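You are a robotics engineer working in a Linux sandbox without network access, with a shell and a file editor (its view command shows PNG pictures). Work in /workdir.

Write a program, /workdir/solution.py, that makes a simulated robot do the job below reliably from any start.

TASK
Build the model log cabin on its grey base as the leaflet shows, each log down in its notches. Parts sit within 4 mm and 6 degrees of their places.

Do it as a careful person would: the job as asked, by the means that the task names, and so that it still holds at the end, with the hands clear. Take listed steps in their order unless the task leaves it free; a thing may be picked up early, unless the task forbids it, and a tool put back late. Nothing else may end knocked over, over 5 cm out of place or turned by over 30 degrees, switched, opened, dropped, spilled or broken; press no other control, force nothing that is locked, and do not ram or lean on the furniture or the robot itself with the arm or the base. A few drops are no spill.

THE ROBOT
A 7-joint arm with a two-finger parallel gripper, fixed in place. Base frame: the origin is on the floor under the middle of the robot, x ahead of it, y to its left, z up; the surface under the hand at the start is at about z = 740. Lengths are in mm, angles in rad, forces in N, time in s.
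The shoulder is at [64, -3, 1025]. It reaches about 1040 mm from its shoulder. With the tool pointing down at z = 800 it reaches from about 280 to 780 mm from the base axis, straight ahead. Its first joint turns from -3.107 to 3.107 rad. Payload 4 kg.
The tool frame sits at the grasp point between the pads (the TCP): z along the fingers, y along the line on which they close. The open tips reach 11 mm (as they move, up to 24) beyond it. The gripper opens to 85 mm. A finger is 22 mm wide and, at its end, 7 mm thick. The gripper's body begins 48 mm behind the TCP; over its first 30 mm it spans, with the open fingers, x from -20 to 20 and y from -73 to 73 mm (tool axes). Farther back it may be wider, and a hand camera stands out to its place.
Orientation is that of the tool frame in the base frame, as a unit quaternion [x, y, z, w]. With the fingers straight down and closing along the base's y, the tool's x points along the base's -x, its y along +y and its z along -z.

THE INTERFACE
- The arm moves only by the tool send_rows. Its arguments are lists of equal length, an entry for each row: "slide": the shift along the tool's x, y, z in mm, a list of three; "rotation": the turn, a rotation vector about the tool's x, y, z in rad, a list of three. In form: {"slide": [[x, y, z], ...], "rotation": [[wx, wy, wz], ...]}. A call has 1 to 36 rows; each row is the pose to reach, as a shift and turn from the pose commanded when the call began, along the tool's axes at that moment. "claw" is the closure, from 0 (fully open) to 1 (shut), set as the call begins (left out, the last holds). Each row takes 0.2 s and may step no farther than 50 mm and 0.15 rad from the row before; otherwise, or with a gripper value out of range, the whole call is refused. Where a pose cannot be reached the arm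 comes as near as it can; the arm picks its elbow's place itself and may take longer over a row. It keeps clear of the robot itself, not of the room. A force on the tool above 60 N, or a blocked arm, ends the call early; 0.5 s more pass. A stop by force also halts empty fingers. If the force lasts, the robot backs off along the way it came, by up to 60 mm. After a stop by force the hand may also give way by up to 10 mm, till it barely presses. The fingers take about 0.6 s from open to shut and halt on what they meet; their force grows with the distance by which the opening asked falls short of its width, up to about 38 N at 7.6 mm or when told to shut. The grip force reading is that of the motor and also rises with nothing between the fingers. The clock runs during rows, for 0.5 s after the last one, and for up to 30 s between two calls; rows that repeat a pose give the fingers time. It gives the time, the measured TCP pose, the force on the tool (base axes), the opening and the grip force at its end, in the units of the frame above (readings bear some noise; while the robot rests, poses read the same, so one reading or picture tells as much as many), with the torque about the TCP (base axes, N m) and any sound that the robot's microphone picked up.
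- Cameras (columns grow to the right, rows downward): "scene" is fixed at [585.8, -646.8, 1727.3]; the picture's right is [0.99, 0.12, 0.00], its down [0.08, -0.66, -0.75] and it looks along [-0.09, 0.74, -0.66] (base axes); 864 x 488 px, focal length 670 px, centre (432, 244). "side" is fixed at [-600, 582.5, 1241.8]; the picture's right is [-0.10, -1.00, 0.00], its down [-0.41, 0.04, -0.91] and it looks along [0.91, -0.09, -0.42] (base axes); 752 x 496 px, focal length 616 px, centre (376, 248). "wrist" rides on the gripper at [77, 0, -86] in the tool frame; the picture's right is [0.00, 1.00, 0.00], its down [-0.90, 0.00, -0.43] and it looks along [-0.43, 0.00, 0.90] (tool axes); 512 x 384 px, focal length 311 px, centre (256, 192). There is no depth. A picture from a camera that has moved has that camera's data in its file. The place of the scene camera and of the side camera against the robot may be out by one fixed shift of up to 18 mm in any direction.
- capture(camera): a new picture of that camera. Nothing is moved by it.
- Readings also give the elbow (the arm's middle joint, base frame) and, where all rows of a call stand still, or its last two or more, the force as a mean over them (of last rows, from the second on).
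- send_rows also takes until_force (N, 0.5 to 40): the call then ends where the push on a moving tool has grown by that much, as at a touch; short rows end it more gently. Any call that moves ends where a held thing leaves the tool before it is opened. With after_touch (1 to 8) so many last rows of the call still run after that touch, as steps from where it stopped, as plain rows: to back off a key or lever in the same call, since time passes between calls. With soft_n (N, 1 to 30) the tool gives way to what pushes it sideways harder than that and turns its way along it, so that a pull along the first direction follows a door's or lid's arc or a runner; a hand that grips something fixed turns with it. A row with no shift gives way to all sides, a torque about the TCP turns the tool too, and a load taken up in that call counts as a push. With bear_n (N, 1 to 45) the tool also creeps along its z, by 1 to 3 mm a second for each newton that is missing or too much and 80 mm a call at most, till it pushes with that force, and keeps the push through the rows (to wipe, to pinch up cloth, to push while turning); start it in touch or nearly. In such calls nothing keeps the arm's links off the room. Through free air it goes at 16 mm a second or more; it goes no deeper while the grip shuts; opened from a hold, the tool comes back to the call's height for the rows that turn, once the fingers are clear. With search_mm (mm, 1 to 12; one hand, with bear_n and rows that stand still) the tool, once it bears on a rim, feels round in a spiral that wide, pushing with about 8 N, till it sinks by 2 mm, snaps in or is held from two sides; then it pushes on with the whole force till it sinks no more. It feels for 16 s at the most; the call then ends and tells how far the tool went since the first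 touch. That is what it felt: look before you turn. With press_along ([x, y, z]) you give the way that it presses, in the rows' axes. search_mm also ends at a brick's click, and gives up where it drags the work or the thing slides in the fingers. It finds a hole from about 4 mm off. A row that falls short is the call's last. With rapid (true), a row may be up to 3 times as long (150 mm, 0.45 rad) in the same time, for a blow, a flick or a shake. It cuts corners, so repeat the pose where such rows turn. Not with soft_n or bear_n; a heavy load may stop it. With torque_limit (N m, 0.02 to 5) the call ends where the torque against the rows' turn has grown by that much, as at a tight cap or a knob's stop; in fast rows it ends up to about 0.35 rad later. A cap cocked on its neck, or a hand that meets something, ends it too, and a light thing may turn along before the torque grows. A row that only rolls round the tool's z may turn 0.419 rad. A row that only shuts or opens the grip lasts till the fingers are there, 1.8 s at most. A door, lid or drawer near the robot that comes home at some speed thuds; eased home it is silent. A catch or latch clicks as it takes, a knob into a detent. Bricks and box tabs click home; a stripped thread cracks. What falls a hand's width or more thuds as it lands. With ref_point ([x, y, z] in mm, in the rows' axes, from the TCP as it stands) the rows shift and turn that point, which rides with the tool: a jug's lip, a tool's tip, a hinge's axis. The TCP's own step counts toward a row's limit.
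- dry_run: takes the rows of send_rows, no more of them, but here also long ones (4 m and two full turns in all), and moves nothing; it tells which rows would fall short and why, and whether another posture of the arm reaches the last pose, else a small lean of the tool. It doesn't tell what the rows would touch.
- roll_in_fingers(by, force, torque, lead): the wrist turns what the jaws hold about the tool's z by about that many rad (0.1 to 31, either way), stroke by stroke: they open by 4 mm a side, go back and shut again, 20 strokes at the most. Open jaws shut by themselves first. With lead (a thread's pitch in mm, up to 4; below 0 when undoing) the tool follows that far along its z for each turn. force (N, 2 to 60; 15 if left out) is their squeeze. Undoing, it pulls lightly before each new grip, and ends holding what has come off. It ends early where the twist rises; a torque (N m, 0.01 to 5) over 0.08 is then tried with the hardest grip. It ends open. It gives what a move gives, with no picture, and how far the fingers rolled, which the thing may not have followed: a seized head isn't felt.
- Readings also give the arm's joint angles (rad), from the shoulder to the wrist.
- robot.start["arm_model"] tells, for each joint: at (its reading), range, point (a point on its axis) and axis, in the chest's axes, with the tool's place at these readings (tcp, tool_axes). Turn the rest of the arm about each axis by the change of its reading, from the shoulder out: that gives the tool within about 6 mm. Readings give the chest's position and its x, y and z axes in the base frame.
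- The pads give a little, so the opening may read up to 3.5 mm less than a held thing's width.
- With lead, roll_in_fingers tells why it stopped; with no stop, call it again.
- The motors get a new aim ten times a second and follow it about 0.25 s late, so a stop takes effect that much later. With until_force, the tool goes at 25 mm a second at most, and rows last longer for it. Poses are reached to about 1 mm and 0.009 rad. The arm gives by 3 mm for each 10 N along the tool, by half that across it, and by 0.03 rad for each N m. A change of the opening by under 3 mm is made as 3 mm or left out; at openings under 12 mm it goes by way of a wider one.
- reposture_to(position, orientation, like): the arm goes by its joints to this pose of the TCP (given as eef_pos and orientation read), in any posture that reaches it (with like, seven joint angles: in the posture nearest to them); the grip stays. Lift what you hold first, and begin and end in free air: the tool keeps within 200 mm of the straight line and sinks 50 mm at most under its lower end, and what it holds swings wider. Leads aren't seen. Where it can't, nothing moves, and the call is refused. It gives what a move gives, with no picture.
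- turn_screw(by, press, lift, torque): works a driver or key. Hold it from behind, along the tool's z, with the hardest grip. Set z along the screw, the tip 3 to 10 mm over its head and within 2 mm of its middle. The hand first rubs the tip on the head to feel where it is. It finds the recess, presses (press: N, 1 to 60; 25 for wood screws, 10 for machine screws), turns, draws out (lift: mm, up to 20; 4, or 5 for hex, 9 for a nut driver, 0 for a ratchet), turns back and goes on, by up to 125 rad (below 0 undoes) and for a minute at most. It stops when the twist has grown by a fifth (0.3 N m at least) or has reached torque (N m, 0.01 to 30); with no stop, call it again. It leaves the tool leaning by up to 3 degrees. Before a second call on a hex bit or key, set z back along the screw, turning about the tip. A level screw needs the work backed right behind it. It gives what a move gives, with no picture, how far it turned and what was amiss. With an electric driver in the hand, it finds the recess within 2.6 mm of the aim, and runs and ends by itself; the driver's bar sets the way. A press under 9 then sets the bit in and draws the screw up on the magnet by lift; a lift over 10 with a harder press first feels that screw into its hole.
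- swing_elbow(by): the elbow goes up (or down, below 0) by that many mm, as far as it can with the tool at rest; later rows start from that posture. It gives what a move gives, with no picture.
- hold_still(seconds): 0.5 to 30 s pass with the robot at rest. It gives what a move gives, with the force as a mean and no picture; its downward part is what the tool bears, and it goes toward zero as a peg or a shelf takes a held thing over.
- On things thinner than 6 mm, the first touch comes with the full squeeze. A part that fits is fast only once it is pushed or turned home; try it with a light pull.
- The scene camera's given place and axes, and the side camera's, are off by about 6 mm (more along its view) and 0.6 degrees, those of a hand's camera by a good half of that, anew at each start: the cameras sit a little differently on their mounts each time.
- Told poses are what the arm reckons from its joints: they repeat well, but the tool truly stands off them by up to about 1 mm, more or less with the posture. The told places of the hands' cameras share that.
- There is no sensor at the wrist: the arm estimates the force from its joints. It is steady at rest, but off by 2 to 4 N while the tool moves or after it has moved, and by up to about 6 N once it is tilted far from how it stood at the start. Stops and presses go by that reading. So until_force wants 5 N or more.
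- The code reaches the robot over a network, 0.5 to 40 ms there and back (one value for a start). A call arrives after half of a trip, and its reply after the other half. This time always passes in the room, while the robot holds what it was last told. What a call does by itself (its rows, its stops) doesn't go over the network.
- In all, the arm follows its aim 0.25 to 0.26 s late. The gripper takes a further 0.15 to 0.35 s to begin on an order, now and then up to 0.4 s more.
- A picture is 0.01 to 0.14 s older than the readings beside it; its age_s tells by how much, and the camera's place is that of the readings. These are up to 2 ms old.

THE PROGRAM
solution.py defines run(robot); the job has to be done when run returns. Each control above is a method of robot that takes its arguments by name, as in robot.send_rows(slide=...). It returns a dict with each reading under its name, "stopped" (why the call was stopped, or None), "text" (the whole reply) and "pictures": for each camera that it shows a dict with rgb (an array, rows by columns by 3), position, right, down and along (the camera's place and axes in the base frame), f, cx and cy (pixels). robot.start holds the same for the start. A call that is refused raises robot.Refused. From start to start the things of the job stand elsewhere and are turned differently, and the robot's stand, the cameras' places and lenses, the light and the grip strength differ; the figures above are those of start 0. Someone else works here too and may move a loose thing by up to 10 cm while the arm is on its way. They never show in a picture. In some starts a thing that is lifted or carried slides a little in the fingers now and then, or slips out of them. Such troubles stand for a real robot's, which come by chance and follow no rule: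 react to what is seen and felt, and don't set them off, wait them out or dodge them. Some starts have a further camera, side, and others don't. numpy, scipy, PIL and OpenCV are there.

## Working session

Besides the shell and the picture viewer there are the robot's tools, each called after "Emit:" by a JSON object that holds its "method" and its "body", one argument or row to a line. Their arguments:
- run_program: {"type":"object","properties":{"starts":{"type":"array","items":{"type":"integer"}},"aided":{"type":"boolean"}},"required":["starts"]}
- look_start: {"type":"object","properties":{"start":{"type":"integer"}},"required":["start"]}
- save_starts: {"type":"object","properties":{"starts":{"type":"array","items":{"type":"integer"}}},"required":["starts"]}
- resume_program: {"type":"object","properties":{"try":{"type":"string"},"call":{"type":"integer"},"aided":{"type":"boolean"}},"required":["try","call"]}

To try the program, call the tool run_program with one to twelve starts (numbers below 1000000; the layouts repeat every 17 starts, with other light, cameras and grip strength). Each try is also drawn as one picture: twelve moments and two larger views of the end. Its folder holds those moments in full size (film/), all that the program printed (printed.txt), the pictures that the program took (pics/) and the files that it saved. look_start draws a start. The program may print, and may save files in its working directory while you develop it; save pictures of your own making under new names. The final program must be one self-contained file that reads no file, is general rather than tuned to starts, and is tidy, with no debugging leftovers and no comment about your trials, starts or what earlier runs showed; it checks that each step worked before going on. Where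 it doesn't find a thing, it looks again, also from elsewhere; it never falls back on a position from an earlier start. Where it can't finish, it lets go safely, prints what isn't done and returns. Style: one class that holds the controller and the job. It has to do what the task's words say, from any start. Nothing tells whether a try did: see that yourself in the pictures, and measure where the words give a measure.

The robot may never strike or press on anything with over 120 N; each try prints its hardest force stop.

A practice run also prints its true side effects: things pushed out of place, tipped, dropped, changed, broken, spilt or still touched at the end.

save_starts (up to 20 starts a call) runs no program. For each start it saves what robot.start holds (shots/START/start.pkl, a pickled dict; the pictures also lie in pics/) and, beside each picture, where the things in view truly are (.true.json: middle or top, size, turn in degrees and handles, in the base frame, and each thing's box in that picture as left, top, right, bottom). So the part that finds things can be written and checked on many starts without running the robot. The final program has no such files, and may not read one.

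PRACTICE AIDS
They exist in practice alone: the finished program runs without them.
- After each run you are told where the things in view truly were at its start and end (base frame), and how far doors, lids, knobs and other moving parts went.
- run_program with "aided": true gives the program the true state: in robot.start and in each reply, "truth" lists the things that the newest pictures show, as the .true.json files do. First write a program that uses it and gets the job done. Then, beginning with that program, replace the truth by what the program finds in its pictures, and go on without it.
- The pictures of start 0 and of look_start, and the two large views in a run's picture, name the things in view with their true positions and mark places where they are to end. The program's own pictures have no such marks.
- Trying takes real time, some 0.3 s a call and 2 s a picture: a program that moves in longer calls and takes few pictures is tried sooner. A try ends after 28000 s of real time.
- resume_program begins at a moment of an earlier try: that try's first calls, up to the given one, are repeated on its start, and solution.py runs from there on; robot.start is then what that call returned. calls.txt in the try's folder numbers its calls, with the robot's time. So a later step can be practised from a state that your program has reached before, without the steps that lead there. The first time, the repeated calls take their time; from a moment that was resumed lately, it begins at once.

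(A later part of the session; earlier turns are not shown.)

```bash
cd /workdir; cat src/c_vision.py src/d_motion.py
```

```text
# ---------------------------------------------------------------- pictures

def make_view(picture, opening, lens):
    """A wrist picture as brightness and two tints, with the poses of the camera and the tool."""
    axes = np.column_stack([picture['right'], picture['down'], picture['along']])
    told = pose(picture['position'], Rotation.from_matrix(axes).as_rotvec())
    tones = np.log(cv2.GaussianBlur(np.asarray(picture['rgb'], np.float32), (0, 0), 0.6) + 10)
    red, green, blue = cv2.split(tones)
    view = Record(told=told, eye=told @ lens, f=picture['f'],
                  centre=np.array([picture['cx'], picture['cy']]) - 0.5,
                  image=cv2.merge([(red + green + blue) / 3, 2.5 * (red - green), 1.5 * (green - blue)]),
                  hand=Record(shape=hand_shape(round(opening), 2.0), T=told @ inv(MOUNT)))
    view.open = np.ones(red.shape, np.uint8)
    for piece in view.hand.shape.pieces[:8]:
        outline = project(view, apply(inv(MOUNT @ lens), piece))
        cv2.fillConvexPoly(view.open, cv2.convexHull(outline.astype(np.int32)), 0)
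    return view


def project(view, points):
    """Pixels of points that are given in the camera's frame."""
    return view.f * points[..., :2] / np.maximum(points[..., 2:], 1.0) + view.centre


def ramp(x, low, high):
    return np.clip((x - low) / (high - low), 0, 1)


def table_tint(views):
    """The commonest yellowish tint in the pictures."""
    tints = np.vstack([view.image[::4, ::4, 1:][view.open[::4, ::4] > 0] for view in views])
    tints = tints[tints[:, 1] > np.percentile(tints[:, 1], 50)]
    tint = np.median(tints, axis=0)
    for width in (0.3, 0.2, 0.1, 0.1):
        tint = tints[norm(tints - tint) < width].mean(0)
    return tint


def colours(view, tint):
    """For each pixel, how much it is of each colour; the last layer tells where the hand leaves the view open."""
    image = cv2.GaussianBlur(view.image, (0, 0), 0.8)
    light, tints = image[..., 0], image[..., 1:] - tint.astype(np.float32)
    for width in (0.3, 0.2):
        plain = ramp(-norm(tints), -width, -width / 2) * view.open
        tints -= cv2.blur(tints * plain[..., None], (91, 91)) / (cv2.blur(plain, (91, 91)) + 0.05)[..., None]
    red, yellow = cv2.split(tints)
    brown = ramp(red, 0.25, 0.55) * ramp(yellow, -0.45, -0.25)
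    green = ramp(-red, 0.25, 0.55) * ramp(yellow, -0.3, -0.1)
    neutral = ramp(-yellow, 0.12, 0.3) * ramp(-red, -0.7, -0.4)
    plain = ramp(-np.abs(red - 0.05), -0.35, -0.2) * ramp(yellow, -0.3, -0.15)
    wide = np.ones((int(7000 / max(view.eye[2, 3] - TABLE, 150)),) * 2)
    around = cv2.dilate(cv2.erode(cv2.blur(light, (5, 5)) * (plain > 0.3), wide), wide, iterations=3)
    pale = plain * ramp(light - around, 0.0, 0.15) * (around > 0)
    layers = [brown, green, neutral, ramp(norm(tints), 0.08, 0.22), pale, np.ones_like(light)]
    return np.dstack(layers).astype(np.float32) * view.open[..., None]


def make_plan(views, known):
    """A grid over what the views show, and their colours without those of the known things."""
    eyes = np.array([view.eye[:2, 3] for view in views])
    corner = eyes.min(0) - 420
    left = [view.colours * (cv2.dilate(silhouette(view, known), np.ones((5, 5))) == 0)[..., None] for view in views]
    return Record(views=views, colours=left, corner=corner, step=2.0,
                  size=tuple(int(n) for n in (eyes.max(0) + 420 - corner) / 2))


def plan_view(plan, colour, height):
    """Where on a level plane the views show a colour (1), another one (-1) or nothing (0)."""
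    plane = np.array([[plan.step, 0, plan.corner[0]], [0, plan.step, plan.corner[1]], [0, 0, height], [0, 0, 1]])
    total = 0
    for view, layers in zip(plan.views, plan.colours):
        optics = np.array([[view.f, 0, view.centre[0]], [0, view.f, view.centre[1]], [0, 0, 1]])
        total = total + cv2.warpPerspective(layers[..., [colour, -1]].copy(), optics @ inv(view.eye)[:3] @ plane,
                                            plan.size, flags=cv2.INTER_LINEAR | cv2.WARP_INVERSE_MAP)
    return (2 * total[..., 0] - total[..., 1]) / (total[..., 1] + 0.7)


def silhouette(view, parts):
    mask = np.zeros(view.open.shape, np.uint8)
    for part in parts:
        for piece in part.shape.pieces:
            seen = apply(inv(view.eye) @ part.T, piece)
            if seen[:, 2].min() > 10:
                cv2.fillConvexPoly(mask, cv2.convexHull((8 * project(view, seen)).astype(np.int32)), 1, shift=3)
    return mask


def probes(kind, rest):
    """Points (x, y, z, colour, weight) that tell a part at rest by its colour, on it and round it."""
    shape, colour = shape_of(kind), KINDS[kind].colour
    if kind == 'leaflet':
        groups = [(box(np.arange(-200, 201, 25), [y], [2 * y]), colour, 1 / 3) for y in (10, 20, 30)]
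        groups += [(box([s * 225], (10,), (20,)), colour, -0.2) for s in (1, -1)]
        groups += [(box(np.arange(-200, 201, 25), (-10,), (0,)), colour, -0.6)]
    else:
        low, high = (f(apply(rest, shape.corners), axis=0) for f in (np.min, np.max))
        inset = np.minimum(4, (high - low) / 3)
        xs, ys = (np.linspace(low[i] + inset[i], high[i] - inset[i], int(np.clip((high - low)[i] / 8, 3, 9)))
                  for i in (0, 1))
        columns = box(xs, ys, np.arange(high[2], 0, -1.0) - 0.5).reshape(len(xs) * len(ys), -1, 3)
        inside = depth(shape, apply(inv(rest), columns)) > 0
        tops = columns[np.arange(len(columns)), inside.argmax(1)][inside.any(1)]
        z = [tops[:, 2].min()]
        groups = [(np.vstack([tops, tops * (1, 1, 0.5)]) if colour == ODD else tops, colour, 1.0)]
        for i, s in itertools.product((0, 1), (0, 1)):
            out = [(low[i] - 4, high[i] + 4)[s]]
            side = box(xs, out, z) if i else box(out, ys, z)
            groups += [(side, colour, -0.3)] + [(side, ODD, -0.1)] * (colour == PALE)
    return np.vstack([np.c_[points, np.full((len(points), 2), (c, w / len(points)))] for points, c, w in groups])


def candidates(kind, rest, plan, outline, level, most):
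    """The poses within an outline at which the colours in a plan suit a resting part best."""
    points = probes(kind, rest)
    keys, index = np.unique(np.c_[points[:, 2] / 8, points[:, 3]].round().astype(int), axis=0, return_inverse=True)
    maps = np.array([plan_view(plan, colour, level + 8 * layer) for layer, colour in keys])
    area = cv2.fillConvexPoly(np.zeros(maps[0].shape, np.uint8), ((outline - plan.corner) / plan.step).astype(np.int32), 1)
    stride = int(np.clip(np.ptp(points[:, :2], axis=0).min() / 14, 1, 3))
    likely = cv2.dilate(maps.max(0), np.ones((stride * 3,) * 2)) > 0.05
    seeds = np.argwhere((likely & (cv2.erode(area, np.ones((9, 9))) > 0))[::stride, ::stride])[:, ::-1] * stride
    period = PI if any(apart(rest @ A @ inv(rest), turned(z=PI))[1] < 0.1 for A in KINDS[kind].alike) else 2 * PI
    yaws = np.arange(0, period, min(0.2, 1.5 * stride * plan.step / norm(points[:, :2]).max()))
    cell, scores = np.array([1, plan.size[0]]), []
    for yaw in yaws:
        offsets = (apply(turned(z=yaw), points[:, :3])[:, :2] / plan.step).round().astype(int) @ cell
        scores.append(maps.take((seeds @ cell)[:, None] + offsets + index.ravel() * maps[0].size, mode='clip')
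                      @ points[:, 4].astype(np.float32))
    scores, found = np.array(scores), []
    while len(found) < most and scores.size and scores.max() > 0.1:
        i, j = np.unravel_index(scores.argmax(), scores.shape)
        found.append(flat(*(plan.corner + seeds[j] * plan.step), level, yaws[i]) @ rest)
        along, across = apply(turned(z=-yaws[i]), np.c_[seeds - seeds[j], seeds[:, 0]] * plan.step).T[:2]
        size = np.ptp(points[:, :2], axis=0)
        scores[np.ix_(np.abs(wrap(yaws - yaws[i], period)) < 0.8,
                      (np.abs(along) < 0.4 * size[0]) & (np.abs(across) < 0.5 * size[1]))] = 0
    return found


# ---------------------------------------------------------------- edges

def visible_edges(view, part, others):
    """Points on a part's edges that a view should show, and how their pixels follow a shift of the points."""
    shape, A = part.shape, inv(view.eye) @ part.T
    seen = apply(A, shape.points)
    pixel = project(view, seen)
    index = np.flatnonzero((seen[:, 2] > 20) & (pixel > 4).all(1) & (pixel < np.array(view.open.shape[::-1]) - 5).all(1))
    index = index[view.open[pixel[index, 1].astype(int), pixel[index, 0].astype(int)] > 0] if not part.held else index
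    eye, ray = view.eye[:3, 3], part.T[:3, 3] - view.eye[:3, 3]
    for other in [part] + [x for x in others if x is not part] + [view.hand] * part.held:
        off = other.T[:3, 3] - eye
        if len(index) and norm(off - ray * np.clip(off @ ray / (ray @ ray), 0, 1)) < shape.radius + other.shape.radius:
            into = inv(other.T)
            index = index[~hidden(other.shape, apply(into, eye), apply(into @ part.T, shape.points[index]))]
    seen, pixel = seen[index], pixel[index]
    tangent = project(view, seen + shape.along[index] @ A[:3, :3].T) - pixel
    length = norm(tangent) + 1e-9
    tangent /= length[:, None]
    normal = np.c_[-tangent[:, 1], tangent[:, 0]]
    sides = ((project(view, seen[:, None] + shape.sides[index] @ A[:3, :3].T) - pixel[:, None]) * normal[:, None]).sum(2)
    outline = sides[:, 0] * sides[:, 1] > 0
    keep = (length > 0.3 * view.f / seen[:, 2]) & (outline | (np.abs(sides).min(1) > 2.5))
    rate = np.c_[normal, -(normal * seen[:, :2]).sum(1) / seen[:, 2]] * view.f / seen[:, 2:]
    return Record(view=view, pixel=pixel[keep], tangent=tangent[keep], normal=normal[keep], outline=outline[keep],
                  point=apply(view.eye, seen[keep]), rate=rate[keep] @ view.eye[:3, :3].T)


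def all_edges(views, parts, others):
    found = [visible_edges(view, part, others) for view in views for part in parts]
    return [edges for edges in found if len(edges.pixel)]


def jacobian(edges, frame):
    """Pixels across the edges for each unit of a twist that is given in a frame."""
    rate = edges.rate @ frame[:3, :3]
    return np.c_[rate, np.cross(apply(inv(frame), edges.point), rate)]


def strength(edges, reach):
    """How strong an edge of the right direction is, from 0 to 1, at half pixels across each point."""
    offsets = np.arange(-reach - 1, reach + 1.01, 0.5)
    across = edges.pixel[:, None] + edges.normal[:, None] * offsets[:, None]
    before, at, after = (cv2.remap(edges.view.image, (across + k * edges.tangent[:, None]).astype(np.float32), None,
                                   cv2.INTER_LINEAR, borderMode=cv2.BORDER_REPLICATE) for k in (-1.5, 0, 1.5))
    mean = (before + at + after) / 3
    step = norm(mean[:, 4:] - mean[:, :-4])
    clean = np.maximum(step - norm((after - before)[:, 2:-2]) * 2 / 3, 0)
    return step, clean / (clean + 0.15)


def nearest_edge(edges, reach):
    """The offset in pixels from each point to the likeliest edge in the picture, and that edge's strength."""
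    step, power = strength(edges, reach + 0.5)
    a, b, c = step[:, :-2], step[:, 1:-1], step[:, 2:]
    offsets = np.arange(-reach, reach + 0.01, 0.5)
    power = np.where((b >= a) & (b > c), power[:, 1:-1], 0)
    best = np.arange(len(power)), (power * np.exp(-0.5 * (offsets / (0.6 * reach)) ** 2)).argmax(1)
    return offsets[best[1]] + 0.25 * (a - c)[best] / np.minimum((a - 2 * b + c)[best], -1e-6), power[best]


def shift(parts, frame, change):
    """Moves parts together by a twist that is given in a frame."""
    motion = frame @ untwist(change) @ inv(frame)
    for part in parts:
        part.T = motion @ part.T


def best_change(found, jacobians, spread):
    """The twist within about the spread that lays most points on edges, by a search that narrows."""
    J = np.vstack(jacobians).astype(np.float32)
    reach = int(np.clip(2.5 * np.percentile(norm(J * spread), 90), 3, 45))
    power = np.vstack([strength(edges, reach)[1] * (1 + edges.outline[:, None]) for edges in found])
    power = cv2.GaussianBlur(power.astype(np.float32), (7, 1), 1.2)
    power = np.pad(np.maximum(power - power.mean(1, keepdims=True), 0), ((0, 0), (1, 1)))
    rate = np.abs(J[:, :3]) / norm(J[:, :3])[:, None]
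    weight = (rate ** 2 / ((rate ** 2).sum(0) + 8) ** 0.7).sum(1)
    random = np.random.default_rng(0)
    use = random.permutation(len(J))[:500]
    J, power, weight = J[use], power[use], weight[use]
    best = np.zeros((1, 6))
    for scale, keep in ((1, 40), (0.4, 20), (0.15, 8), (0.06, 1)):
        tries = np.vstack([best, np.repeat(best, 1200 // len(best), 0) + random.normal(size=(1200, 6)) * spread * scale])
        column = np.clip(2 * (tries.astype(np.float32) @ J.T + reach) + 1.5, 0, power.shape[1] - 1).astype(int)
        score = power[np.arange(len(J)), column] @ weight
        best = tries[np.argsort(-score * (1 - 0.01 * ((tries / np.maximum(spread, 1e-9)) ** 2).sum(1)))[:keep]]
    return best[0]


def normal_equations(edges, J, reach):
    offset, power = nearest_edge(edges, reach)
    weight = 0.5 * power * (power > 0.15) / (1 + (4 * offset / reach) ** 2) ** 2
    return J.T @ (J * weight[:, None]), J.T @ (weight * offset)


def fit(views, parts, others, spread, frame=None, rounds=1):
    """Moves parts as one body onto their edges in the views. The spread is a twist in the frame (or the first part's)."""
    frame = parts[0].T if frame is None else frame
    spread, start, H = np.maximum(spread, 1e-6), parts[0].T, np.zeros((6, 6))
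    for reach in [0] * rounds + [3] + [2] * 6:
        found = all_edges(views, parts, others)
        if not found:
            break
        jacobians = [jacobian(edges, frame) for edges in found]
        if reach:
            H, b = (sum(x) for x in zip(*(normal_equations(e, J, reach) for e, J in zip(found, jacobians))))
            so_far = twist(inv(frame) @ parts[0].T @ inv(start) @ frame)
            change = np.linalg.solve(H + np.diag(spread ** -2), b - so_far / spread ** 2)
            shift(parts, frame, 1.3 * change)
            if reach == 2 and norm(change * (1, 1, 1, 80, 80, 80)) < 0.05:
                break
        else:
            shift(parts, frame, best_change(found, jacobians, spread))
    return H


def agreement(views, part, others):
    """How well a part lies on edges in the views, lengthwise and crosswise, and how much of it they show."""
    hits, total = np.zeros(3), np.zeros(3)
    for edges in all_edges(views, [part], others):
        offset, power = nearest_edge(edges, 2)
        rate = edges.rate @ part.T[:3, :3]
        weight = (rate / norm(rate)[:, None]) ** 4 * (1 + edges.outline[:, None])
        hits += (power * np.exp(-0.5 * (offset / 0.9) ** 2)) @ weight
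        total += weight.sum(0)
    share = total / (total + 6)
    return np.exp(share @ np.log(hits / (total + 1e-9) + 0.02) / (share.sum() + 1e-9)) * (total.sum() > 0), total.sum()


def contrast(views, part, others):
    """How much more of the part's colour the views show inside its silhouette than round it."""
    sums, cross = np.zeros((2, 2)), np.ones((3, 3))
    near = [x for x in others if norm(x.T[:2, 3] - part.T[:2, 3]) < part.shape.radius + x.shape.radius + 50]
    for view in views:
        mask, free = silhouette(view, [part]), view.open > silhouette(view, near)
        inner = cv2.erode(mask, cross) > 0
        outer = cv2.dilate(mask, cross, iterations=5) > cv2.dilate(mask, cross)
        colour = view.colours[..., KINDS[part.kind].colour]
        sums += [(colour[area & free].sum(), (area & free).sum()) for area in (inner, outer)]
    inside, outside = (sums[:, 0] + 0.5 * 20) / (sums[:, 1] + 20)
    return inside - outside


def calibrate(views, base, lens):
    """The camera's true seat against its told one, from several views of the base; moves the base to suit."""
    sights = []
    for view in views:
        seen = thing('base', base.T)
        H = fit([view], [seen], [], np.array([5, 5, 6, 0.015, 0.015, 0.015]), rounds=2)
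        score, shown = agreement([view], seen, [])
        if shown > 150:
            wobble = np.diag([0.3, 0.3, 0.3, 0.001, 0.001, 0.001]) ** 2
            weight = np.linalg.cholesky(inv(inv(H + 1e-6 * np.eye(6)) + wobble)).T
            sights.append((view.told, inv(view.eye) @ seen.T, weight))
    level = flat(*base.T[:2, 3], TABLE, yaw_of(base.T))
    prior = np.array([4, 4, 12, 0.01, 0.01, 0.01, 30, 30, 0.7, 0.001, 0.001, 0.2])

    def misfit(x):
        return np.concatenate([weight @ twist(inv(told @ untwist(x[:6]) @ seen) @ level @ untwist(x[6:]))
                               for told, seen, weight in sights] + [x / prior])

    x = least_squares(misfit, np.r_[twist(lens), np.zeros(6)], x_scale=prior, loss='cauchy', f_scale=2.5).x
    base.T = flat(*(level @ untwist(x[6:]))[:3, 3], yaw_of(level) + x[11])
    return untwist(x[:6])


# ---------------------------------------------------------------- the job

class Unfinished(Exception):
    """The job can't go on."""


class CabinBuilder:
    """Moves the arm, keeps track of the parts and builds the cabin."""

    def __init__(self, robot):
        self.robot, self.reading = robot, robot.start
        joints = np.array(robot.start['arm_model']['point'])
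        self.shoulder = np.array(robot.start['chest position']) + (*joints[0, :2], joints[1, 2])
        self.lens, self.tint, self.bias = np.eye(4), None, np.zeros(3)
        self.take_in(robot.start['pictures']['wrist'])
        self.aim = self.tool()
        self.things, self.lost, self.held, self.outline, self.level = [], [], None, None, TABLE

    # ------------------------------------------------------------ moving

    def tool(self):
        return pose(self.reading['eef_pos'] + self.bias, Rotation.from_quat(self.reading['orientation']).as_rotvec())

    def send(self, poses, opening=None, **options):
        """Runs through the poses. Returns why the arm stopped early, or None."""
        if opening is not None:
            options['claw'] = float(np.interp(opening, OPENINGS, CLAWS))
        for first in range(0, len(poses), 36):
            rows = poses[first:first + 36]
            steps = np.array([twist(inv(self.aim) @ T) for T in rows])
            self.reading = self.robot.send_rows(slide=steps[:, :3].tolist(), rotation=steps[:, 3:].tolist(), **options)
            distance, angle = apart(rows[-1], self.tool())
            if self.reading['stopped'] or distance > 4 or angle > 0.04:
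                self.aim = self.tool()
                return self.reading['stopped'] or 'fell short'
            self.aim = rows[-1] @ untwist(0.15 * twist(inv(rows[-1]) @ self.tool()))

    def polar(self, T):
        """Radius, bearing and height of a tool pose, with its turn and its lean against that bearing."""
        x, y = T[:2, 3] - self.shoulder[:2]
        local = turned(z=-np.arctan2(y, x))[:3, :3] @ T[:3, :3]
        lean = np.cross((0, 0, -1), local[:, 2])
        lean *= np.arctan2(norm(lean), -local[2, 2]) / max(norm(lean), 1e-9)
        return np.r_[np.hypot(x, y), np.arctan2(y, x), T[2, 3], yaw_of(turned(*-lean)[:3, :3] @ local), lean[:2]]

    def cartesian(self, polar):
        radius, bearing, height, turn, *lean = polar
        return flat(*self.shoulder[:2], height, bearing) @ pose((radius, 0, 0), (*lean, 0)) @ turned(z=turn) @ DOWN

    def posture(self, T):
        """For tool poses: how far the wrist is from the shoulder, and about how it is bent and rolled."""
        wrist = T[..., :3, 3] - HAND * T[..., :3, 2] - self.shoulder
        span = norm(wrist)[..., None]
        out = wrist / span
        up = (0, 0, 1) - out * out[..., 2:]
        cosine = np.clip((span ** 2 + FOREARM ** 2 - UPPER_ARM ** 2) / (2 * span * FOREARM), -1, 1)
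        forearm = out * cosine - up / norm(up)[..., None] * np.sqrt(1 - cosine ** 2)
        x, y, z = np.moveaxis((forearm[..., None] * T[..., :3, :3]).sum(-2), -1, 0)
        return span[..., 0], np.arccos(np.clip(z, -1, 1)), np.abs(np.arctan2(y, x))

    def strain(self, T):
        """What tool poses cost the arm; infinite where it can't take them."""
        span, bend, roll = self.posture(T)
        cost = 0.1 * roll + ramp(roll, 2.2, 2.7) + 0.5 * ramp(span, SPAN - 20, SPAN) + ramp(-bend, -0.5, -0.25)
        return np.where((span < SPAN) & (span > 300) & (bend > 0.25) & (bend < 1.95) & (roll < 2.7), cost, np.inf)

    def within_reach(self, T):
        """The tool pose, drawn toward the shoulder if it lies too far."""
        wrist = T[:3, 3] - HAND * T[:3, 2] - self.shoulder
        most = np.sqrt(max((SPAN + 2) ** 2 - wrist[2] ** 2, 0))
        return flat(*(wrist[:2] * min(0, most / norm(wrist[:2]) - 1)), 0) @ T

    def path(self, corners, step=40.0):
        """Rows from the present aim through the corners, on arcs round the robot."""
        rows = [self.aim]
        for corner in corners:
            a, b = self.polar(rows[-1]), self.polar(corner)
            effort = norm((b - a)[:3] * (1, max(a[0], b[0]), 1)) / step
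            effort = max(effort, (abs(b[1] - a[1] + b[3] - a[3]) + norm(b[4:] - a[4:]) + 0.6 * abs(b[1] - a[1])) / 0.13)
            if effort > 0.002:
                shares = np.linspace(0, 1, int(effort) + 2)[1:]
                rows += [self.within_reach(self.cartesian(a + (b - a) * share)) for share in shares]
            rows.append(rows[-1])
        return rows[1:]

    def clearance(self, T, things, most):
        """The least distance of the hand, and of what it holds, from the things."""
        most = gap(hand_shape(round(self.reading['opening'])), T, things, most)
        return gap(self.held.part.shape, T @ self.held.seat, things, most) if self.held else most

    def lowest(self, T):
        """The height of the lowest point of the hand and of what it holds."""
        low = apply(T, hand_shape(round(self.reading['opening'])).corners)[:, 2].min()
        return min(low, apply(T @ self.held.seat, self.held.part.shape.corners)[:, 2].min()) if self.held else low

    def others(self, *parts):
        """All known things but these and the one in the hand."""
        return [x for x in self.things if not x.held and all(x is not part for part in parts)]

    def travel(self, end, opening=None):
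        """Goes to a pose over and round all known things. Returns why the arm stopped early, or None."""
        def raised(T, height):
            return flat(0, 0, max(0, self.level + height - self.lowest(T))) @ T

        things, best = self.others(), (-np.inf, None)
        sheet = [x for x in things if x.kind == 'leaflet']
        for height, inward in sorted(itertools.product((45, 65, 85, 110, 140, 180, 230), (0, 70, 140, 220)),
                                     key=lambda way: way[0] + way[1] / 5):
            corners = [raised(T, height if self.held else max(height, 70)) for T in (self.aim, end)]
            if inward:
                limit = max(max(self.polar(T)[0] for T in corners) - inward, 400)
                corners[1:1] = [self.cartesian(np.minimum(self.polar(T), (limit, *[np.inf] * 5))) for T in corners]
            first = len(self.path(corners[:1]))
            room = 18.0
            for T in self.path(corners, 25.0)[first:]:
                room = min(self.clearance(T, things, room), self.clearance(T, sheet, room + 12) - 12)
                if room < min(best[0], 15):
                    break
            if room > best[0] + 1:
                best = room, corners
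            if room >= 15:
                break
        return self.send(self.path(best[1] + [end]), opening)
```

```bash
cd /workdir; cat src/e_look.py src/f_plan.py src/g_job.py src/z_run.py dev/dbg.py dev/lib.py
```

```text
    # ------------------------------------------------------------ looking

    def take_in(self, picture):
        view = make_view(picture, self.reading['opening'], self.lens)
        self.bias = view.hand.T[:3, 3] - self.reading['eef_pos']
        if self.tint is not None:
            view.colours = colours(view, self.tint)
        return view

    def look(self):
        return self.take_in(self.robot.capture(camera='wrist')['pictures']['wrist'])

    def viewpoint(self, target, distance, turn=0.0, tilt=0.0):
        """The tool pose from which the camera sees the target in its middle; with no tilt, from straight above."""
        bearing = np.arctan2(*(target[:2] - self.shoulder[:2])[::-1])
        return (flat(*target, bearing + turn) @ turned(y=tilt) @ pose((0, 0, distance))
                @ DOWN @ turned(z=PI / 2) @ inv(MOUNT))

    def work_bearings(self):
        """Between which bearings the scene camera shows brown things at the table's height."""
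        picture = self.robot.capture(camera='scene')['pictures']['scene']
        tones = np.log(np.asarray(picture['rgb'], np.float32) + 10)
        brown = (tones[..., 0] - tones[..., 1] > 0.3) & (tones[..., 1] - tones[..., 2] > 0.3)
        row, column = np.nonzero(cv2.erode(brown.astype(np.uint8), np.ones((2, 2))))
        rays = picture['along'] + (np.outer(column - picture['cx'], picture['right'])
                                   + np.outer(row - picture['cy'], picture['down'])) / picture['f']
        spots = (picture['position'] + rays * (TABLE + 15 - picture['position'][2]) / rays[:, 2:] - self.shoulder)[:, :2]
        spots = spots[(norm(spots) > 280) & (norm(spots) < 950)]
        if len(spots) < 200:
            return self.polar(self.aim)[1] + np.array([-1.3, 1.3])
        return np.percentile(np.arctan2(spots[:, 1], spots[:, 0]), (1, 99))

    def survey(self, low, high, radii=(490, 730)):
        """Views from above, on arcs between two bearings."""
        bearings = np.linspace(low, high, int((high - low) / 0.3) + 2)
        if self.polar(self.aim)[1] > bearings.mean():
            bearings = bearings[::-1]
        self.send(self.path([flat(0, 0, max(0, TABLE + 320 - self.aim[2, 3])) @ self.aim]), 85)
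        views = []
        for radius in radii:
            for bearing in bearings:
                spot = np.r_[self.shoulder[:2] + radius * np.array([np.cos(bearing), np.sin(bearing)]), TABLE]
                self.send(self.path([self.viewpoint(spot, 430)]))
                views.append(self.look())
            bearings = bearings[::-1]
        return views

    def find_table(self, views):
        """Takes the table's tint and outline from the views."""
        self.tint = table_tint(views)
        for view in views:
            view.colours = colours(view, self.tint)
        plan = make_plan(views, [])
        bare = cv2.blur((plan_view(plan, ODD, TABLE) < -0.2) * 1.0, (15, 15)) > 0.8
        _, labels, stats, _ = cv2.connectedComponentsWithStats(bare.astype(np.uint8))
        if len(stats) < 2:
            raise Unfinished('no table is to be seen')
        cells = np.argwhere(labels == 1 + stats[1:, cv2.CC_STAT_AREA].argmax())[:, ::-1]
        self.outline = cv2.convexHull((plan.corner + cells * plan.step).astype(np.float32))[:, 0]

    def missing(self, kind):
        return KINDS[kind].count - sum(x.kind == kind for x in self.things)

    def judge(self, views, part):
        """How well edges and colours bear out that a part is where it is thought to be."""
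        others = self.others(part)
        return agreement(views, part, others)[0] * max(contrast(views, part, others), 0)

    def detect(self, views, kinds):
        """Adds to the known things those missing parts that the views show standing on the table."""
        for kind in filter(self.missing, kinds):
            plan, found = make_plan(views, self.others()), []
            for T in candidates(kind, resting(kind, turned(), 0), plan, self.outline, self.level, 2 * self.missing(kind) + 8):
                part = thing(kind, T)
                near = sorted(views, key=lambda view: norm(view.eye[:2, 3] - T[:2, 3]))[:6]
                fit(near, [part], self.others(), np.array([3, 3, 0.5, 0, 0, 0.4 if kind == 'chimney' else 4 / part.shape.radius]))
                part.score = self.judge(near, part)
                found.append(part)
            for part in sorted(found, key=lambda part: -part.score):
                if self.missing(kind) and part.score > KINDS[kind].least and gap(part.shape, part.T, self.others()) > -3:
                    self.things.append(part)

    def seat_camera(self, views):
        """Looks at the base from several sides and works out how the camera really sits on the hand."""
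        self.base = next(x for x in self.things if x.kind == 'base')
        close = []
        for turn, distance in ((-1.9, 250), (-1.0, 300), (0, 230), (1.0, 260), (1.9, 290)):
            ways = [self.viewpoint(self.base.T[:3, 3], distance, turn * share, tilt)
                    for share in (1, 0.8, 0.6) for tilt in (0.45, 0.3, 0.15, 0.6, 0)]
            ways = [T for T in ways if np.isfinite(self.strain(T)) and self.clearance(T, self.others(), 40) > 30]
            if ways and not self.travel(ways[0]):
                close.append(self.look())
        useful = close + sorted(views, key=lambda view: norm(view.eye[:2, 3] - self.base.T[:2, 3]))[:5]
        for _ in range(2):
            self.lens = calibrate(useful, self.base, self.lens)
            for view in views + close:
                view.eye = view.told @ self.lens
        self.level = self.base.T[2, 3]
        return close

    # ------------------------------------------------------------ planning

    def room(self, tool, width, things):
        """How widely the fingers may open round a part at a tool pose, and what tight quarters cost there."""
        for play in (10, 7, 5):
            hand = hand_shape(width + play)
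            free = min(gap(hand, tool @ pose((0, 0, -back)), things, 8.0) for back in (0, 25, 50))
            free = min(free, apply(tool, hand.corners)[:, 2].min() - self.level + 8)
            if free > 1.5:
                break
        return width + play, 0.15 * (10 - play) + np.interp(free, (-1.5, 0.5, 1.5, 4), (8, 3, 0.8, 0), left=np.inf)

    def ways_down(self, kind, goal, slack):
        """The poses in which a part may be let go at a goal, with their costs."""
        rolls = np.linspace(-slack, slack, 2 * int(slack / 0.039) + 1)
        upright = [A for A in KINDS[kind].alike if A[2, 2] > 0.5]
        return (np.array([flat(0, 0, 11 * abs(roll)) @ goal @ turned(roll) @ A for roll in rolls for A in upright]),
                np.repeat(10 * np.abs(rolls), len(upright)))

    def way_costs(self, kind, ways, held):
        """What each way down (columns) costs the arm with each grip (rows)."""
        tools = ways[0] @ held[:, None]
        above = flat(0, 0, KINDS[kind].lead + 4) @ tools
        return ways[1] + np.maximum(self.strain(tools), self.strain(above)) + np.where(tools[..., 2, 2] < -0.65, 0, np.inf)

    def set_down(self, part, held, goal, slack):
        """The best way to let a part go at a goal with a given grip, or None."""
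        ways, best = self.ways_down(part.kind, goal, slack), None
        costs = self.way_costs(part.kind, ways, held[None])[0]
        for i in np.argsort(costs):
            if not costs[i] < (best.cost if best else np.inf):
                break
            opening, tight = self.room(ways[0][i] @ held, KINDS[part.kind].width, self.others(part))
            if costs[i] + tight < (best.cost if best else np.inf):
                best = Record(cost=costs[i] + tight, against=inv(goal) @ ways[0][i], opening=opening)
        return best

    def choose_grip(self, part, goal, limit=np.inf):
        """The best grip that takes a part where it lies and, if a goal is given, sets it down there; or None."""
        hold, best = KINDS[part.kind], None
        held, take, costs = grips(part.kind)
        tools = part.T @ np.array(hold.alike)[:, None] @ take
        first = costs + self.strain(tools) + np.where(tools[..., 2, 2] < -0.65, 0, np.inf)
        total = first if goal is None else first + self.way_costs(part.kind, self.ways_down(part.kind, goal, hold.slack), held).min(1)
        for turn, i in zip(*np.unravel_index(np.argsort(total, axis=None)[:400], total.shape)):
            if not total[turn, i] < limit - 0.1:
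                break
            opening, cost = self.room(tools[turn, i], hold.width, self.others(part))
            if total[turn, i] + cost < limit:
                down = Record(cost=0) if goal is None else self.set_down(part, held[i], goal, hold.slack)
                if down and first[turn, i] + cost + down.cost < limit:
                    limit = first[turn, i] + cost + down.cost
                    best = Record(cost=limit, turn=hold.alike[turn], held=held[i], take=take[i], opening=opening)
        return best

    # ------------------------------------------------------------ keeping track

    def cabin(self):
        return [x for x in self.things if x.place is not None]

    def loose(self, kind=None):
        return [x for x in self.others() if x.place is None and x.kind != 'leaflet' and kind in (None, x.kind)]

    def forget(self, part):
        """Gives up a part's pose; it will be looked for round there."""
        self.things = [x for x in self.things if x is not part]
        self.lost.append(part)

    def confirm(self, views, part):
        """Refits a loose part; tells whether it is still there, or None if the views don't show enough of it."""
        others, before = self.others(part), part.T
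        if agreement(views, part, others)[1] < 0.3 * len(part.shape.points):
            return None
        fit(views, [part], others, np.array([2, 2, 0.5, 0.004, 0.004, 2.5 / part.shape.radius]), flat(*part.T[:3, 3]))
        score = self.judge(views, part)
        if part.kind == 'short log':
            other_way = thing(part.kind, part.T @ turned(z=PI))
            if agreement(views, other_way, others)[0] > 1.05 * agreement(views, part, others)[0]:
                part.T = other_way.T
        if score < 0.7 * KINDS[part.kind].least:
            part.T = before
            return False
        return True

    def review(self, views):
        """Checks the loose parts against new views, and forgets those that are gone."""
        for part in self.loose():
            if self.confirm(views, part) is False:
                self.forget(part)

    def look_round(self, spot):
        """Views from above a spot on the table and from both sides of it."""
        views = []
        radius, bearing = self.polar(flat(*spot[:2], 0) @ DOWN)[:2]
        for aside, nearer in ((-0.17, 0), (0, 110), (0.17, 0)):
            eye = self.cartesian((np.clip(radius - nearer - 20, 450, 760), bearing + aside, self.level, 0, 0, 0))[:3, 3]
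            self.travel(self.viewpoint(eye, 400), 85)
            views.append(self.look())
        return views

    def find_missing(self):
        """Looks for parts that aren't where they were: first round their last places, then everywhere."""
        for _ in range(4):
            if not self.lost:
                break
            views = self.look_round(self.lost.pop().T[:3, 3])
            self.review(views)
            self.detect(views, KINDS)
            self.lost = [x for x in self.lost if self.missing(x.kind)]
        if any(map(self.missing, KINDS)):
            views = self.survey(self.bearings[0] - 0.25, self.bearings[1] + 0.25, (430, 600, 770))
            self.review(views)
            self.detect(views, KINDS)
        self.lost = []

    def see_held(self, view, roll=0.0):
        """Measures how the part sits in the fingers, and takes it out of the view."""
        part, tool = self.held.part, view.hand.T
        frame = tool @ pose((0, 0, finger_tip(self.reading['opening']) - 10))
        fits = []
        for spread, rounds, bonus in (((1, 0.6, 1, 0.02, 0.015, 0.008), 1, 1.06), ((5, 0.8, 5, 0.03 + roll, 0.13, 0.012), 2, 1)):
            part.T = tool @ self.held.seat
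            fit([view], [part], [], np.array(spread), frame, rounds)
            fits.append((agreement([view], part, [])[0] * bonus, part.T))
        score, part.T = max(fits, key=lambda found: found[0])
        self.held.seat = inv(tool) @ part.T
        view.open = view.open * (cv2.dilate(silhouette(view, [part]), np.ones((7, 7))) == 0)
        return score

    def see_cabin(self, view, spread):
        """Measures where the cabin stands in a view."""
        cabin = self.cabin()
        upright = flat(*self.base.T[:2, 3], self.level, yaw_of(self.base.T))
        for part in cabin:
            part.T = upright @ part.place
        fit([view], cabin, self.others(), np.array([spread, spread, 0.6, 0.002, 0.002, spread / 150]), upright)

    # ------------------------------------------------------------ handling

    def holding(self):
        """Whether the fingers still have the part; if not, it is given up for lost."""
        part = self.held.part
        if self.reading['opening'] > KINDS[part.kind].width - 5:
            return True
        part.T, part.held, self.held = self.tool() @ self.held.seat, False, None
        self.forget(part)
        return False

    def pick(self, part, grip):
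        """Takes a part and lifts it. Tells whether it is in the hand."""
        planned = part.T @ grip.turn @ grip.take
        if self.travel(planned @ pose((0, 0, -70)), grip.opening):
            return False
        self.review([self.look()])
        tool, above = part.T @ grip.turn @ grip.take, self.aim
        if self.lost or apart(tool, planned)[0] > 5 or apart(tool, planned)[1] > 0.2:
            return False
        self.send(self.path([tool @ pose((0, 0, -55))]))
        if self.send(self.path([tool], 10), until_force=8):
            if (inv(tool) @ self.tool())[2, 3] < -3.5:
                self.send(self.path([above]))
                return False
            self.send(self.path([self.tool() @ pose((0, 0, -2))]))
        self.send([self.aim] * 2, 0)
        if abs(self.reading['opening'] - KINDS[part.kind].width) > 4.5:
            self.send([self.aim] * 2, grip.opening)
            self.send(self.path([above]))
            return False
        part.held, self.held = True, Record(part=part, seat=inv(grip.turn @ grip.held))
        self.send(self.path([flat(0, 0, 35) @ self.aim], 15))
        if self.holding():
            self.see_held(self.look(), apart(grip.held, grip.take)[1])
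        return self.held is not None

    def release(self, opening):
        """Lets go, backs away and returns the view from there."""
        part = self.held.part
        part.T, part.held, self.held = self.tool() @ self.held.seat, False, None
        self.send([self.aim] * 2, opening)
        self.send(self.path([self.aim @ pose((0, 0, -25)), self.aim @ pose((0, 0, -70))], 20)[:-1])
        return self.look()

    def put(self, goal, lead, slack):
        """Sets the held part down at goal(), with fresh looks on the way. Returns the view after it, or None."""
        part = self.held.part
        heights = [lead + 25, lead + 3]
        for attempt in range(8):
            way = self.set_down(part, inv(self.held.seat), goal(), slack)
            if not way:
                return None
            tool = goal() @ way.against @ inv(self.held.seat)
            if heights:
                above = flat(0, 0, heights.pop(0)) @ tool
                self.travel(above) if attempt == 0 else self.send(self.path([above], 15))
            else:
                self.send(self.path([flat(0, 0, lead + 1.5) @ tool, flat(0, 0, 0.3) @ tool], 5), until_force=8)
                if self.holding() and self.tool()[2, 3] - tool[2, 3] < 2:
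                    return self.release(way.opening)
                self.send(self.path([flat(0, 0, lead + 6) @ tool], 10))
                heights = [lead + 3]
            if not self.holding():
                return None
            view, seat = self.look(), self.held.seat
            self.see_held(view)
            if norm(part.T[:2, 3] - self.base.T[:2, 3]) < 150:
                self.see_cabin(view, 2.5 if attempt == 0 else 1.0)

    def put_aside(self, goal):
        """Sets the held part down on a free spot of the table, from where it can be taken to the goal if one is given."""
        part, held = self.held.part, inv(self.held.seat)
        here = self.polar(self.aim)
        spots = [self.cartesian((radius, bearing, 0, 0, 0, 0))[:2, 3] for radius in range(400, 681, 35)
                 for bearing in np.arange(self.bearings[0], self.bearings[1], 0.06)]
        spots = [spot for spot in spots if cv2.pointPolygonTest(self.outline, tuple(spot), True) > part.shape.radius + 10]
        others, tried, taken = self.others(part), 0, part.T
        for spot in sorted(spots, key=lambda spot: norm(spot - self.aim[:2, 3])):
            for yaw in np.arange(0, 2 * PI, PI / 6):
                rest = resting(part.kind, flat(*spot, 0, yaw), self.level)
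                if gap(part.shape, rest, others, 30) < 28:
                    continue
                way = self.set_down(part, held, rest, 0.3 if KINDS[part.kind].width == 22 else 0.1)
                if way and way.cost < 3:
                    part.T = rest
                    onward = goal is None or self.choose_grip(part, goal, 3.0 + tried / 5)
                    part.T, tried = taken, tried + 1
                    if onward:
                        view = self.put(lambda: rest, 4, 0.3 if KINDS[part.kind].width == 22 else 0.1)
                        if view:
                            part.T = rest
                            self.review([view])
                        return
        raise Unfinished(f'no free spot for the {part.kind}')

    def seated(self, view, part, place):
        """Measures a part that was let go on the cabin; if it is in its place, it becomes part of the cabin."""
        self.see_cabin(view, 1.0)
        goal, others = self.base.T @ place, self.others(part)
        part.T = min((goal @ A for A in KINDS[part.kind].alike), key=lambda T: apart(T, part.T)[1])
        start = part.T
        tilt = 1.5 / part.shape.radius
        fit([view], [part], others, np.array([1.5, 1.5, 1.5, 0.04, tilt, tilt]))
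        error = apply(part.T, part.shape.corners) - apply(start, part.shape.corners)
        score = agreement([view], part, others)[0]
        self.note('seated', part, score, twist(inv(start) @ part.T), np.abs(error[:, 2]).max(), view=view)
        if np.abs(error[:, 2]).max() < 2.5 and norm(error.mean(0)) < 2.8 and apart(start, part.T)[1] < 0.07:
            part.T = start
            fit([view], [part], others, np.array([1.5, 1.5, 0, 0, 0, tilt]), flat(*start[:3, 3]))
            part.place = inv(self.base.T) @ part.T
        return part.place is not None

    def install(self, kind, place):
        """Brings one part of a kind to its place on the cabin."""
        if kind == 'chimney':
            place = self.cabin()[-1].place @ flat(0, 0, 75.7)
        for _ in range(10):
            if self.lost:
                self.find_missing()
            goal, part, grip = self.base.T @ place, None, None
            parts = sorted(self.loose(kind), key=lambda x: norm(x.T[:2, 3] - goal[:2, 3]))
            if not parts:
                raise Unfinished(f'no {kind} is to be found')
            if norm(parts[0].T[:2, 3] - self.base.T[:2, 3]) < 110:
                parts = parts[:1]
            for target in (goal, None):
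                for candidate in parts:
                    better = self.choose_grip(candidate, target, grip.cost - 0.4 if grip else np.inf)
                    if better:
                        part, grip = candidate, better
                if grip:
                    break
            else:
                raise Unfinished(f'the {kind} cannot be grasped')
            self.note('grip', part, grip.cost, twist(grip.take @ inv(grip.held))[3], -grip.held[0, 2], grip.opening)
            if not self.pick(part, grip):
                continue
            view = self.put(lambda: self.base.T @ place, KINDS[kind].lead, KINDS[kind].slack)
            if view and self.seated(view, part, place):
                return
            if self.held:
                self.put_aside(goal)
        raise Unfinished(f'the {kind} does not go into its place')

    def note(self, *what, view=None):
        pass

    def take_stock(self):
        """Finds the table, the base and all parts, and calibrates the wrist camera."""
        self.bearings = self.work_bearings()
        views = self.survey(*self.bearings)
        self.find_table(views)
        self.detect(views, ('base', 'leaflet', 'roof'))
        views += self.seat_camera(views)
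        self.things, self.base.place = [self.base], np.eye(4)
        self.detect(views, KINDS)
        self.find_missing()

    def build(self):
        try:
            self.take_stock()
            for step in steps():
                for kind, place in step:
                    self.install(kind, place)
            print('The cabin is built.')
        except Unfinished as why:
            print('Not finished:', why)
        self.send(self.path([flat(0, 0, 60) @ self.aim]))


def run(robot):
    CabinBuilder(robot).build()


import pickle, time, sys, traceback
np.set_printoptions(suppress=True, precision=2, linewidth=200)
class Spy:
    def __init__(s, r): s.r=r; s.start=r.start; s.Refused=r.Refused; s.n=0; s.log=[]
    def __getattr__(s, name):
        def call(**k):
            o=getattr(s.r,name)(**k); s.n+=1; s.log.append((name,k,o)); return o
        return call
class Dbg(CabinBuilder):
    f=None
    def out(self,*a):
        if Dbg.f is None: Dbg.f=open('log.txt','w'); Dbg.t0=time.time(); Dbg.states=[]
        print(f'{self.robot.n} {time.time()-Dbg.t0:.0f}s',*[round(float(x),2) if isinstance(x,(float,np.floating)) else x for x in a],file=Dbg.f,flush=True)
    def state(self,tag):
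        Dbg.states.append(dict(n=self.robot.n,tag=tag,lens=self.lens,tint=self.tint,level=self.level,outline=self.outline,opening=self.reading['opening'],
            things=[(x.kind,x.T,x.held,x.place) for x in self.things],seat=self.held.seat if self.held else None))
    def note(self,tag,*a,view=None):
        a=[x.kind if hasattr(x,'kind') else (x*[1,1,1,57.3,57.3,57.3] if isinstance(x,np.ndarray) and x.shape==(6,) else x) for x in a]
        self.out(tag,*a); self.state(tag)
    def send(self, poses, opening=None, **k):
        r=super().send(poses, opening, **k); e=twist(inv(poses[-1])@self.tool())*[1,1,1,57.3,57.3,57.3]
        if r or k or opening==0: self.out('   send',r,'err',e,'F',self.reading['ft_force'],'open',self.reading['opening'],self.reading['joint angles'] if r else '')
        snd=[l for l in self.reading['text'].splitlines() if 'sound' in l or 'heard' in l]
        if snd: self.out('   ',*snd)
        return r
    def see_held(self,view,roll=0.0):
        s=self.held.seat; r=super().see_held(view,roll); self.note(' held',r,twist(inv(s)@self.held.seat),self.reading['opening']); return r
    def see_cabin(self,view,spread):
        T=self.base.T; r=super().see_cabin(view,spread); self.note(' cabin',twist(inv(T)@self.base.T)); return r
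    def confirm(self,views,part):
        T=part.T; r=super().confirm(views,part)
        if r is False or r and (apart(T,part.T)[0]>1.5 or apart(T,part.T)[1]>.05): self.note(' confirm',part,r,part.T[:3,3],twist(inv(T)@part.T),self.judge(views,part))
        return r
    def detect(self,views,kinds):
        n=list(self.things); r=super().detect(views,kinds)
        self.note('detect',*[f'{x.kind}:{x.score:.2f}@{x.T[0,3]:.0f},{x.T[1,3]:.0f}' for x in self.things if all(x is not y for y in n)],'missing',[k for k in KINDS if self.missing(k)]); return r
    def forget(self,part):
        self.note('FORGET',part,part.T[:3,3]); super().forget(part)
    def put_aside(self,goal):
        self.note('ASIDE'); return super().put_aside(goal)
def run(robot):
    spy=Spy(robot); b=Dbg(spy); b.out('start')
    try: b.build()
    finally:
        b.state('end'); b.out('end',twist(b.lens)*[1,1,1,1e3,1e3,1e3],b.level,b.reading['t'])
        pickle.dump((robot.start,spy.log,Dbg.states),open('trace.pkl','wb'))
import sys,pickle,time,json,glob; sys.path.insert(0,'/workdir/dev')
open('/workdir/tmp/_all.py','w').write(''.join(open(f).read() for f in sorted(glob.glob('/workdir/src/[a-y]_*.py'))))
exec(compile(open('/workdir/tmp/_all.py').read(),'/workdir/tmp/_all.py','exec'))
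from mont import mont
np.set_printoptions(suppress=True,precision=2,linewidth=170)
def drawv(view,rgb,parts,others=None,k=2):
    im=cv2.resize(rgb,None,fx=k,fy=k,interpolation=cv2.INTER_CUBIC)
    im=np.clip(255*(im/230.)**.8,0,255).astype(np.uint8)
    for e in all_edges([view],parts,parts if others is None else others):
        r,w=nearest_edge(e,2)
        for u,t,rr,ww in zip(e.pixel,e.tangent,r,w):
            p=(u+.5)*k-.5; cv2.line(im,tuple(np.round((p-t*k*.6)*16).astype(int)),tuple(np.round((p+t*k*.6)*16).astype(int)),(0,255,255) if abs(rr)<.9 and ww>.15 else (255,0,255),1,cv2.LINE_AA,4)
    return im
def truth(k):
    T={}
    for f in glob.glob(f'/workdir/shots/{k%17}/pics/*.true.json'):
        for t in json.load(open(f))['things']: T[(t['name'],tuple(t['centre']))]=t
    return list(T.values())
def load(fn,calib=True):
    pics,n,start=pickle.load(open(fn,'rb'))[:3]
    b=CabinBuilder(Record(start=start)); A=[make_view(p,o,np.eye(4)) for p,o in pics]
    for v,(p,o) in zip(A,pics): v.rgb=p['rgb']
    V=A[:n]; b.find_table(V); b.detect(V,('base','leaflet','roof')); close=A[n:n+5]
    for v in close: v.colours=colours(v,b.tint)
    b.base=b.things[0]
    useful = close + sorted(V, key=lambda view: norm(view.eye[:2, 3] - b.base.T[:2, 3]))[:5]
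    for _ in range(3):
        b.lens=calibrate(useful,b.base,b.lens)
        for v in A: v.eye=v.told@b.lens
        if calib>1: print(twist(b.lens)*[1,1,1,1e3,1e3,1e3],b.base.T[:3,3],np.array([agreement([v],b.base,[])[0] for v in useful]))
    b.level=b.base.T[2,3]; b.things=[b.base]
    return b,V,close
```

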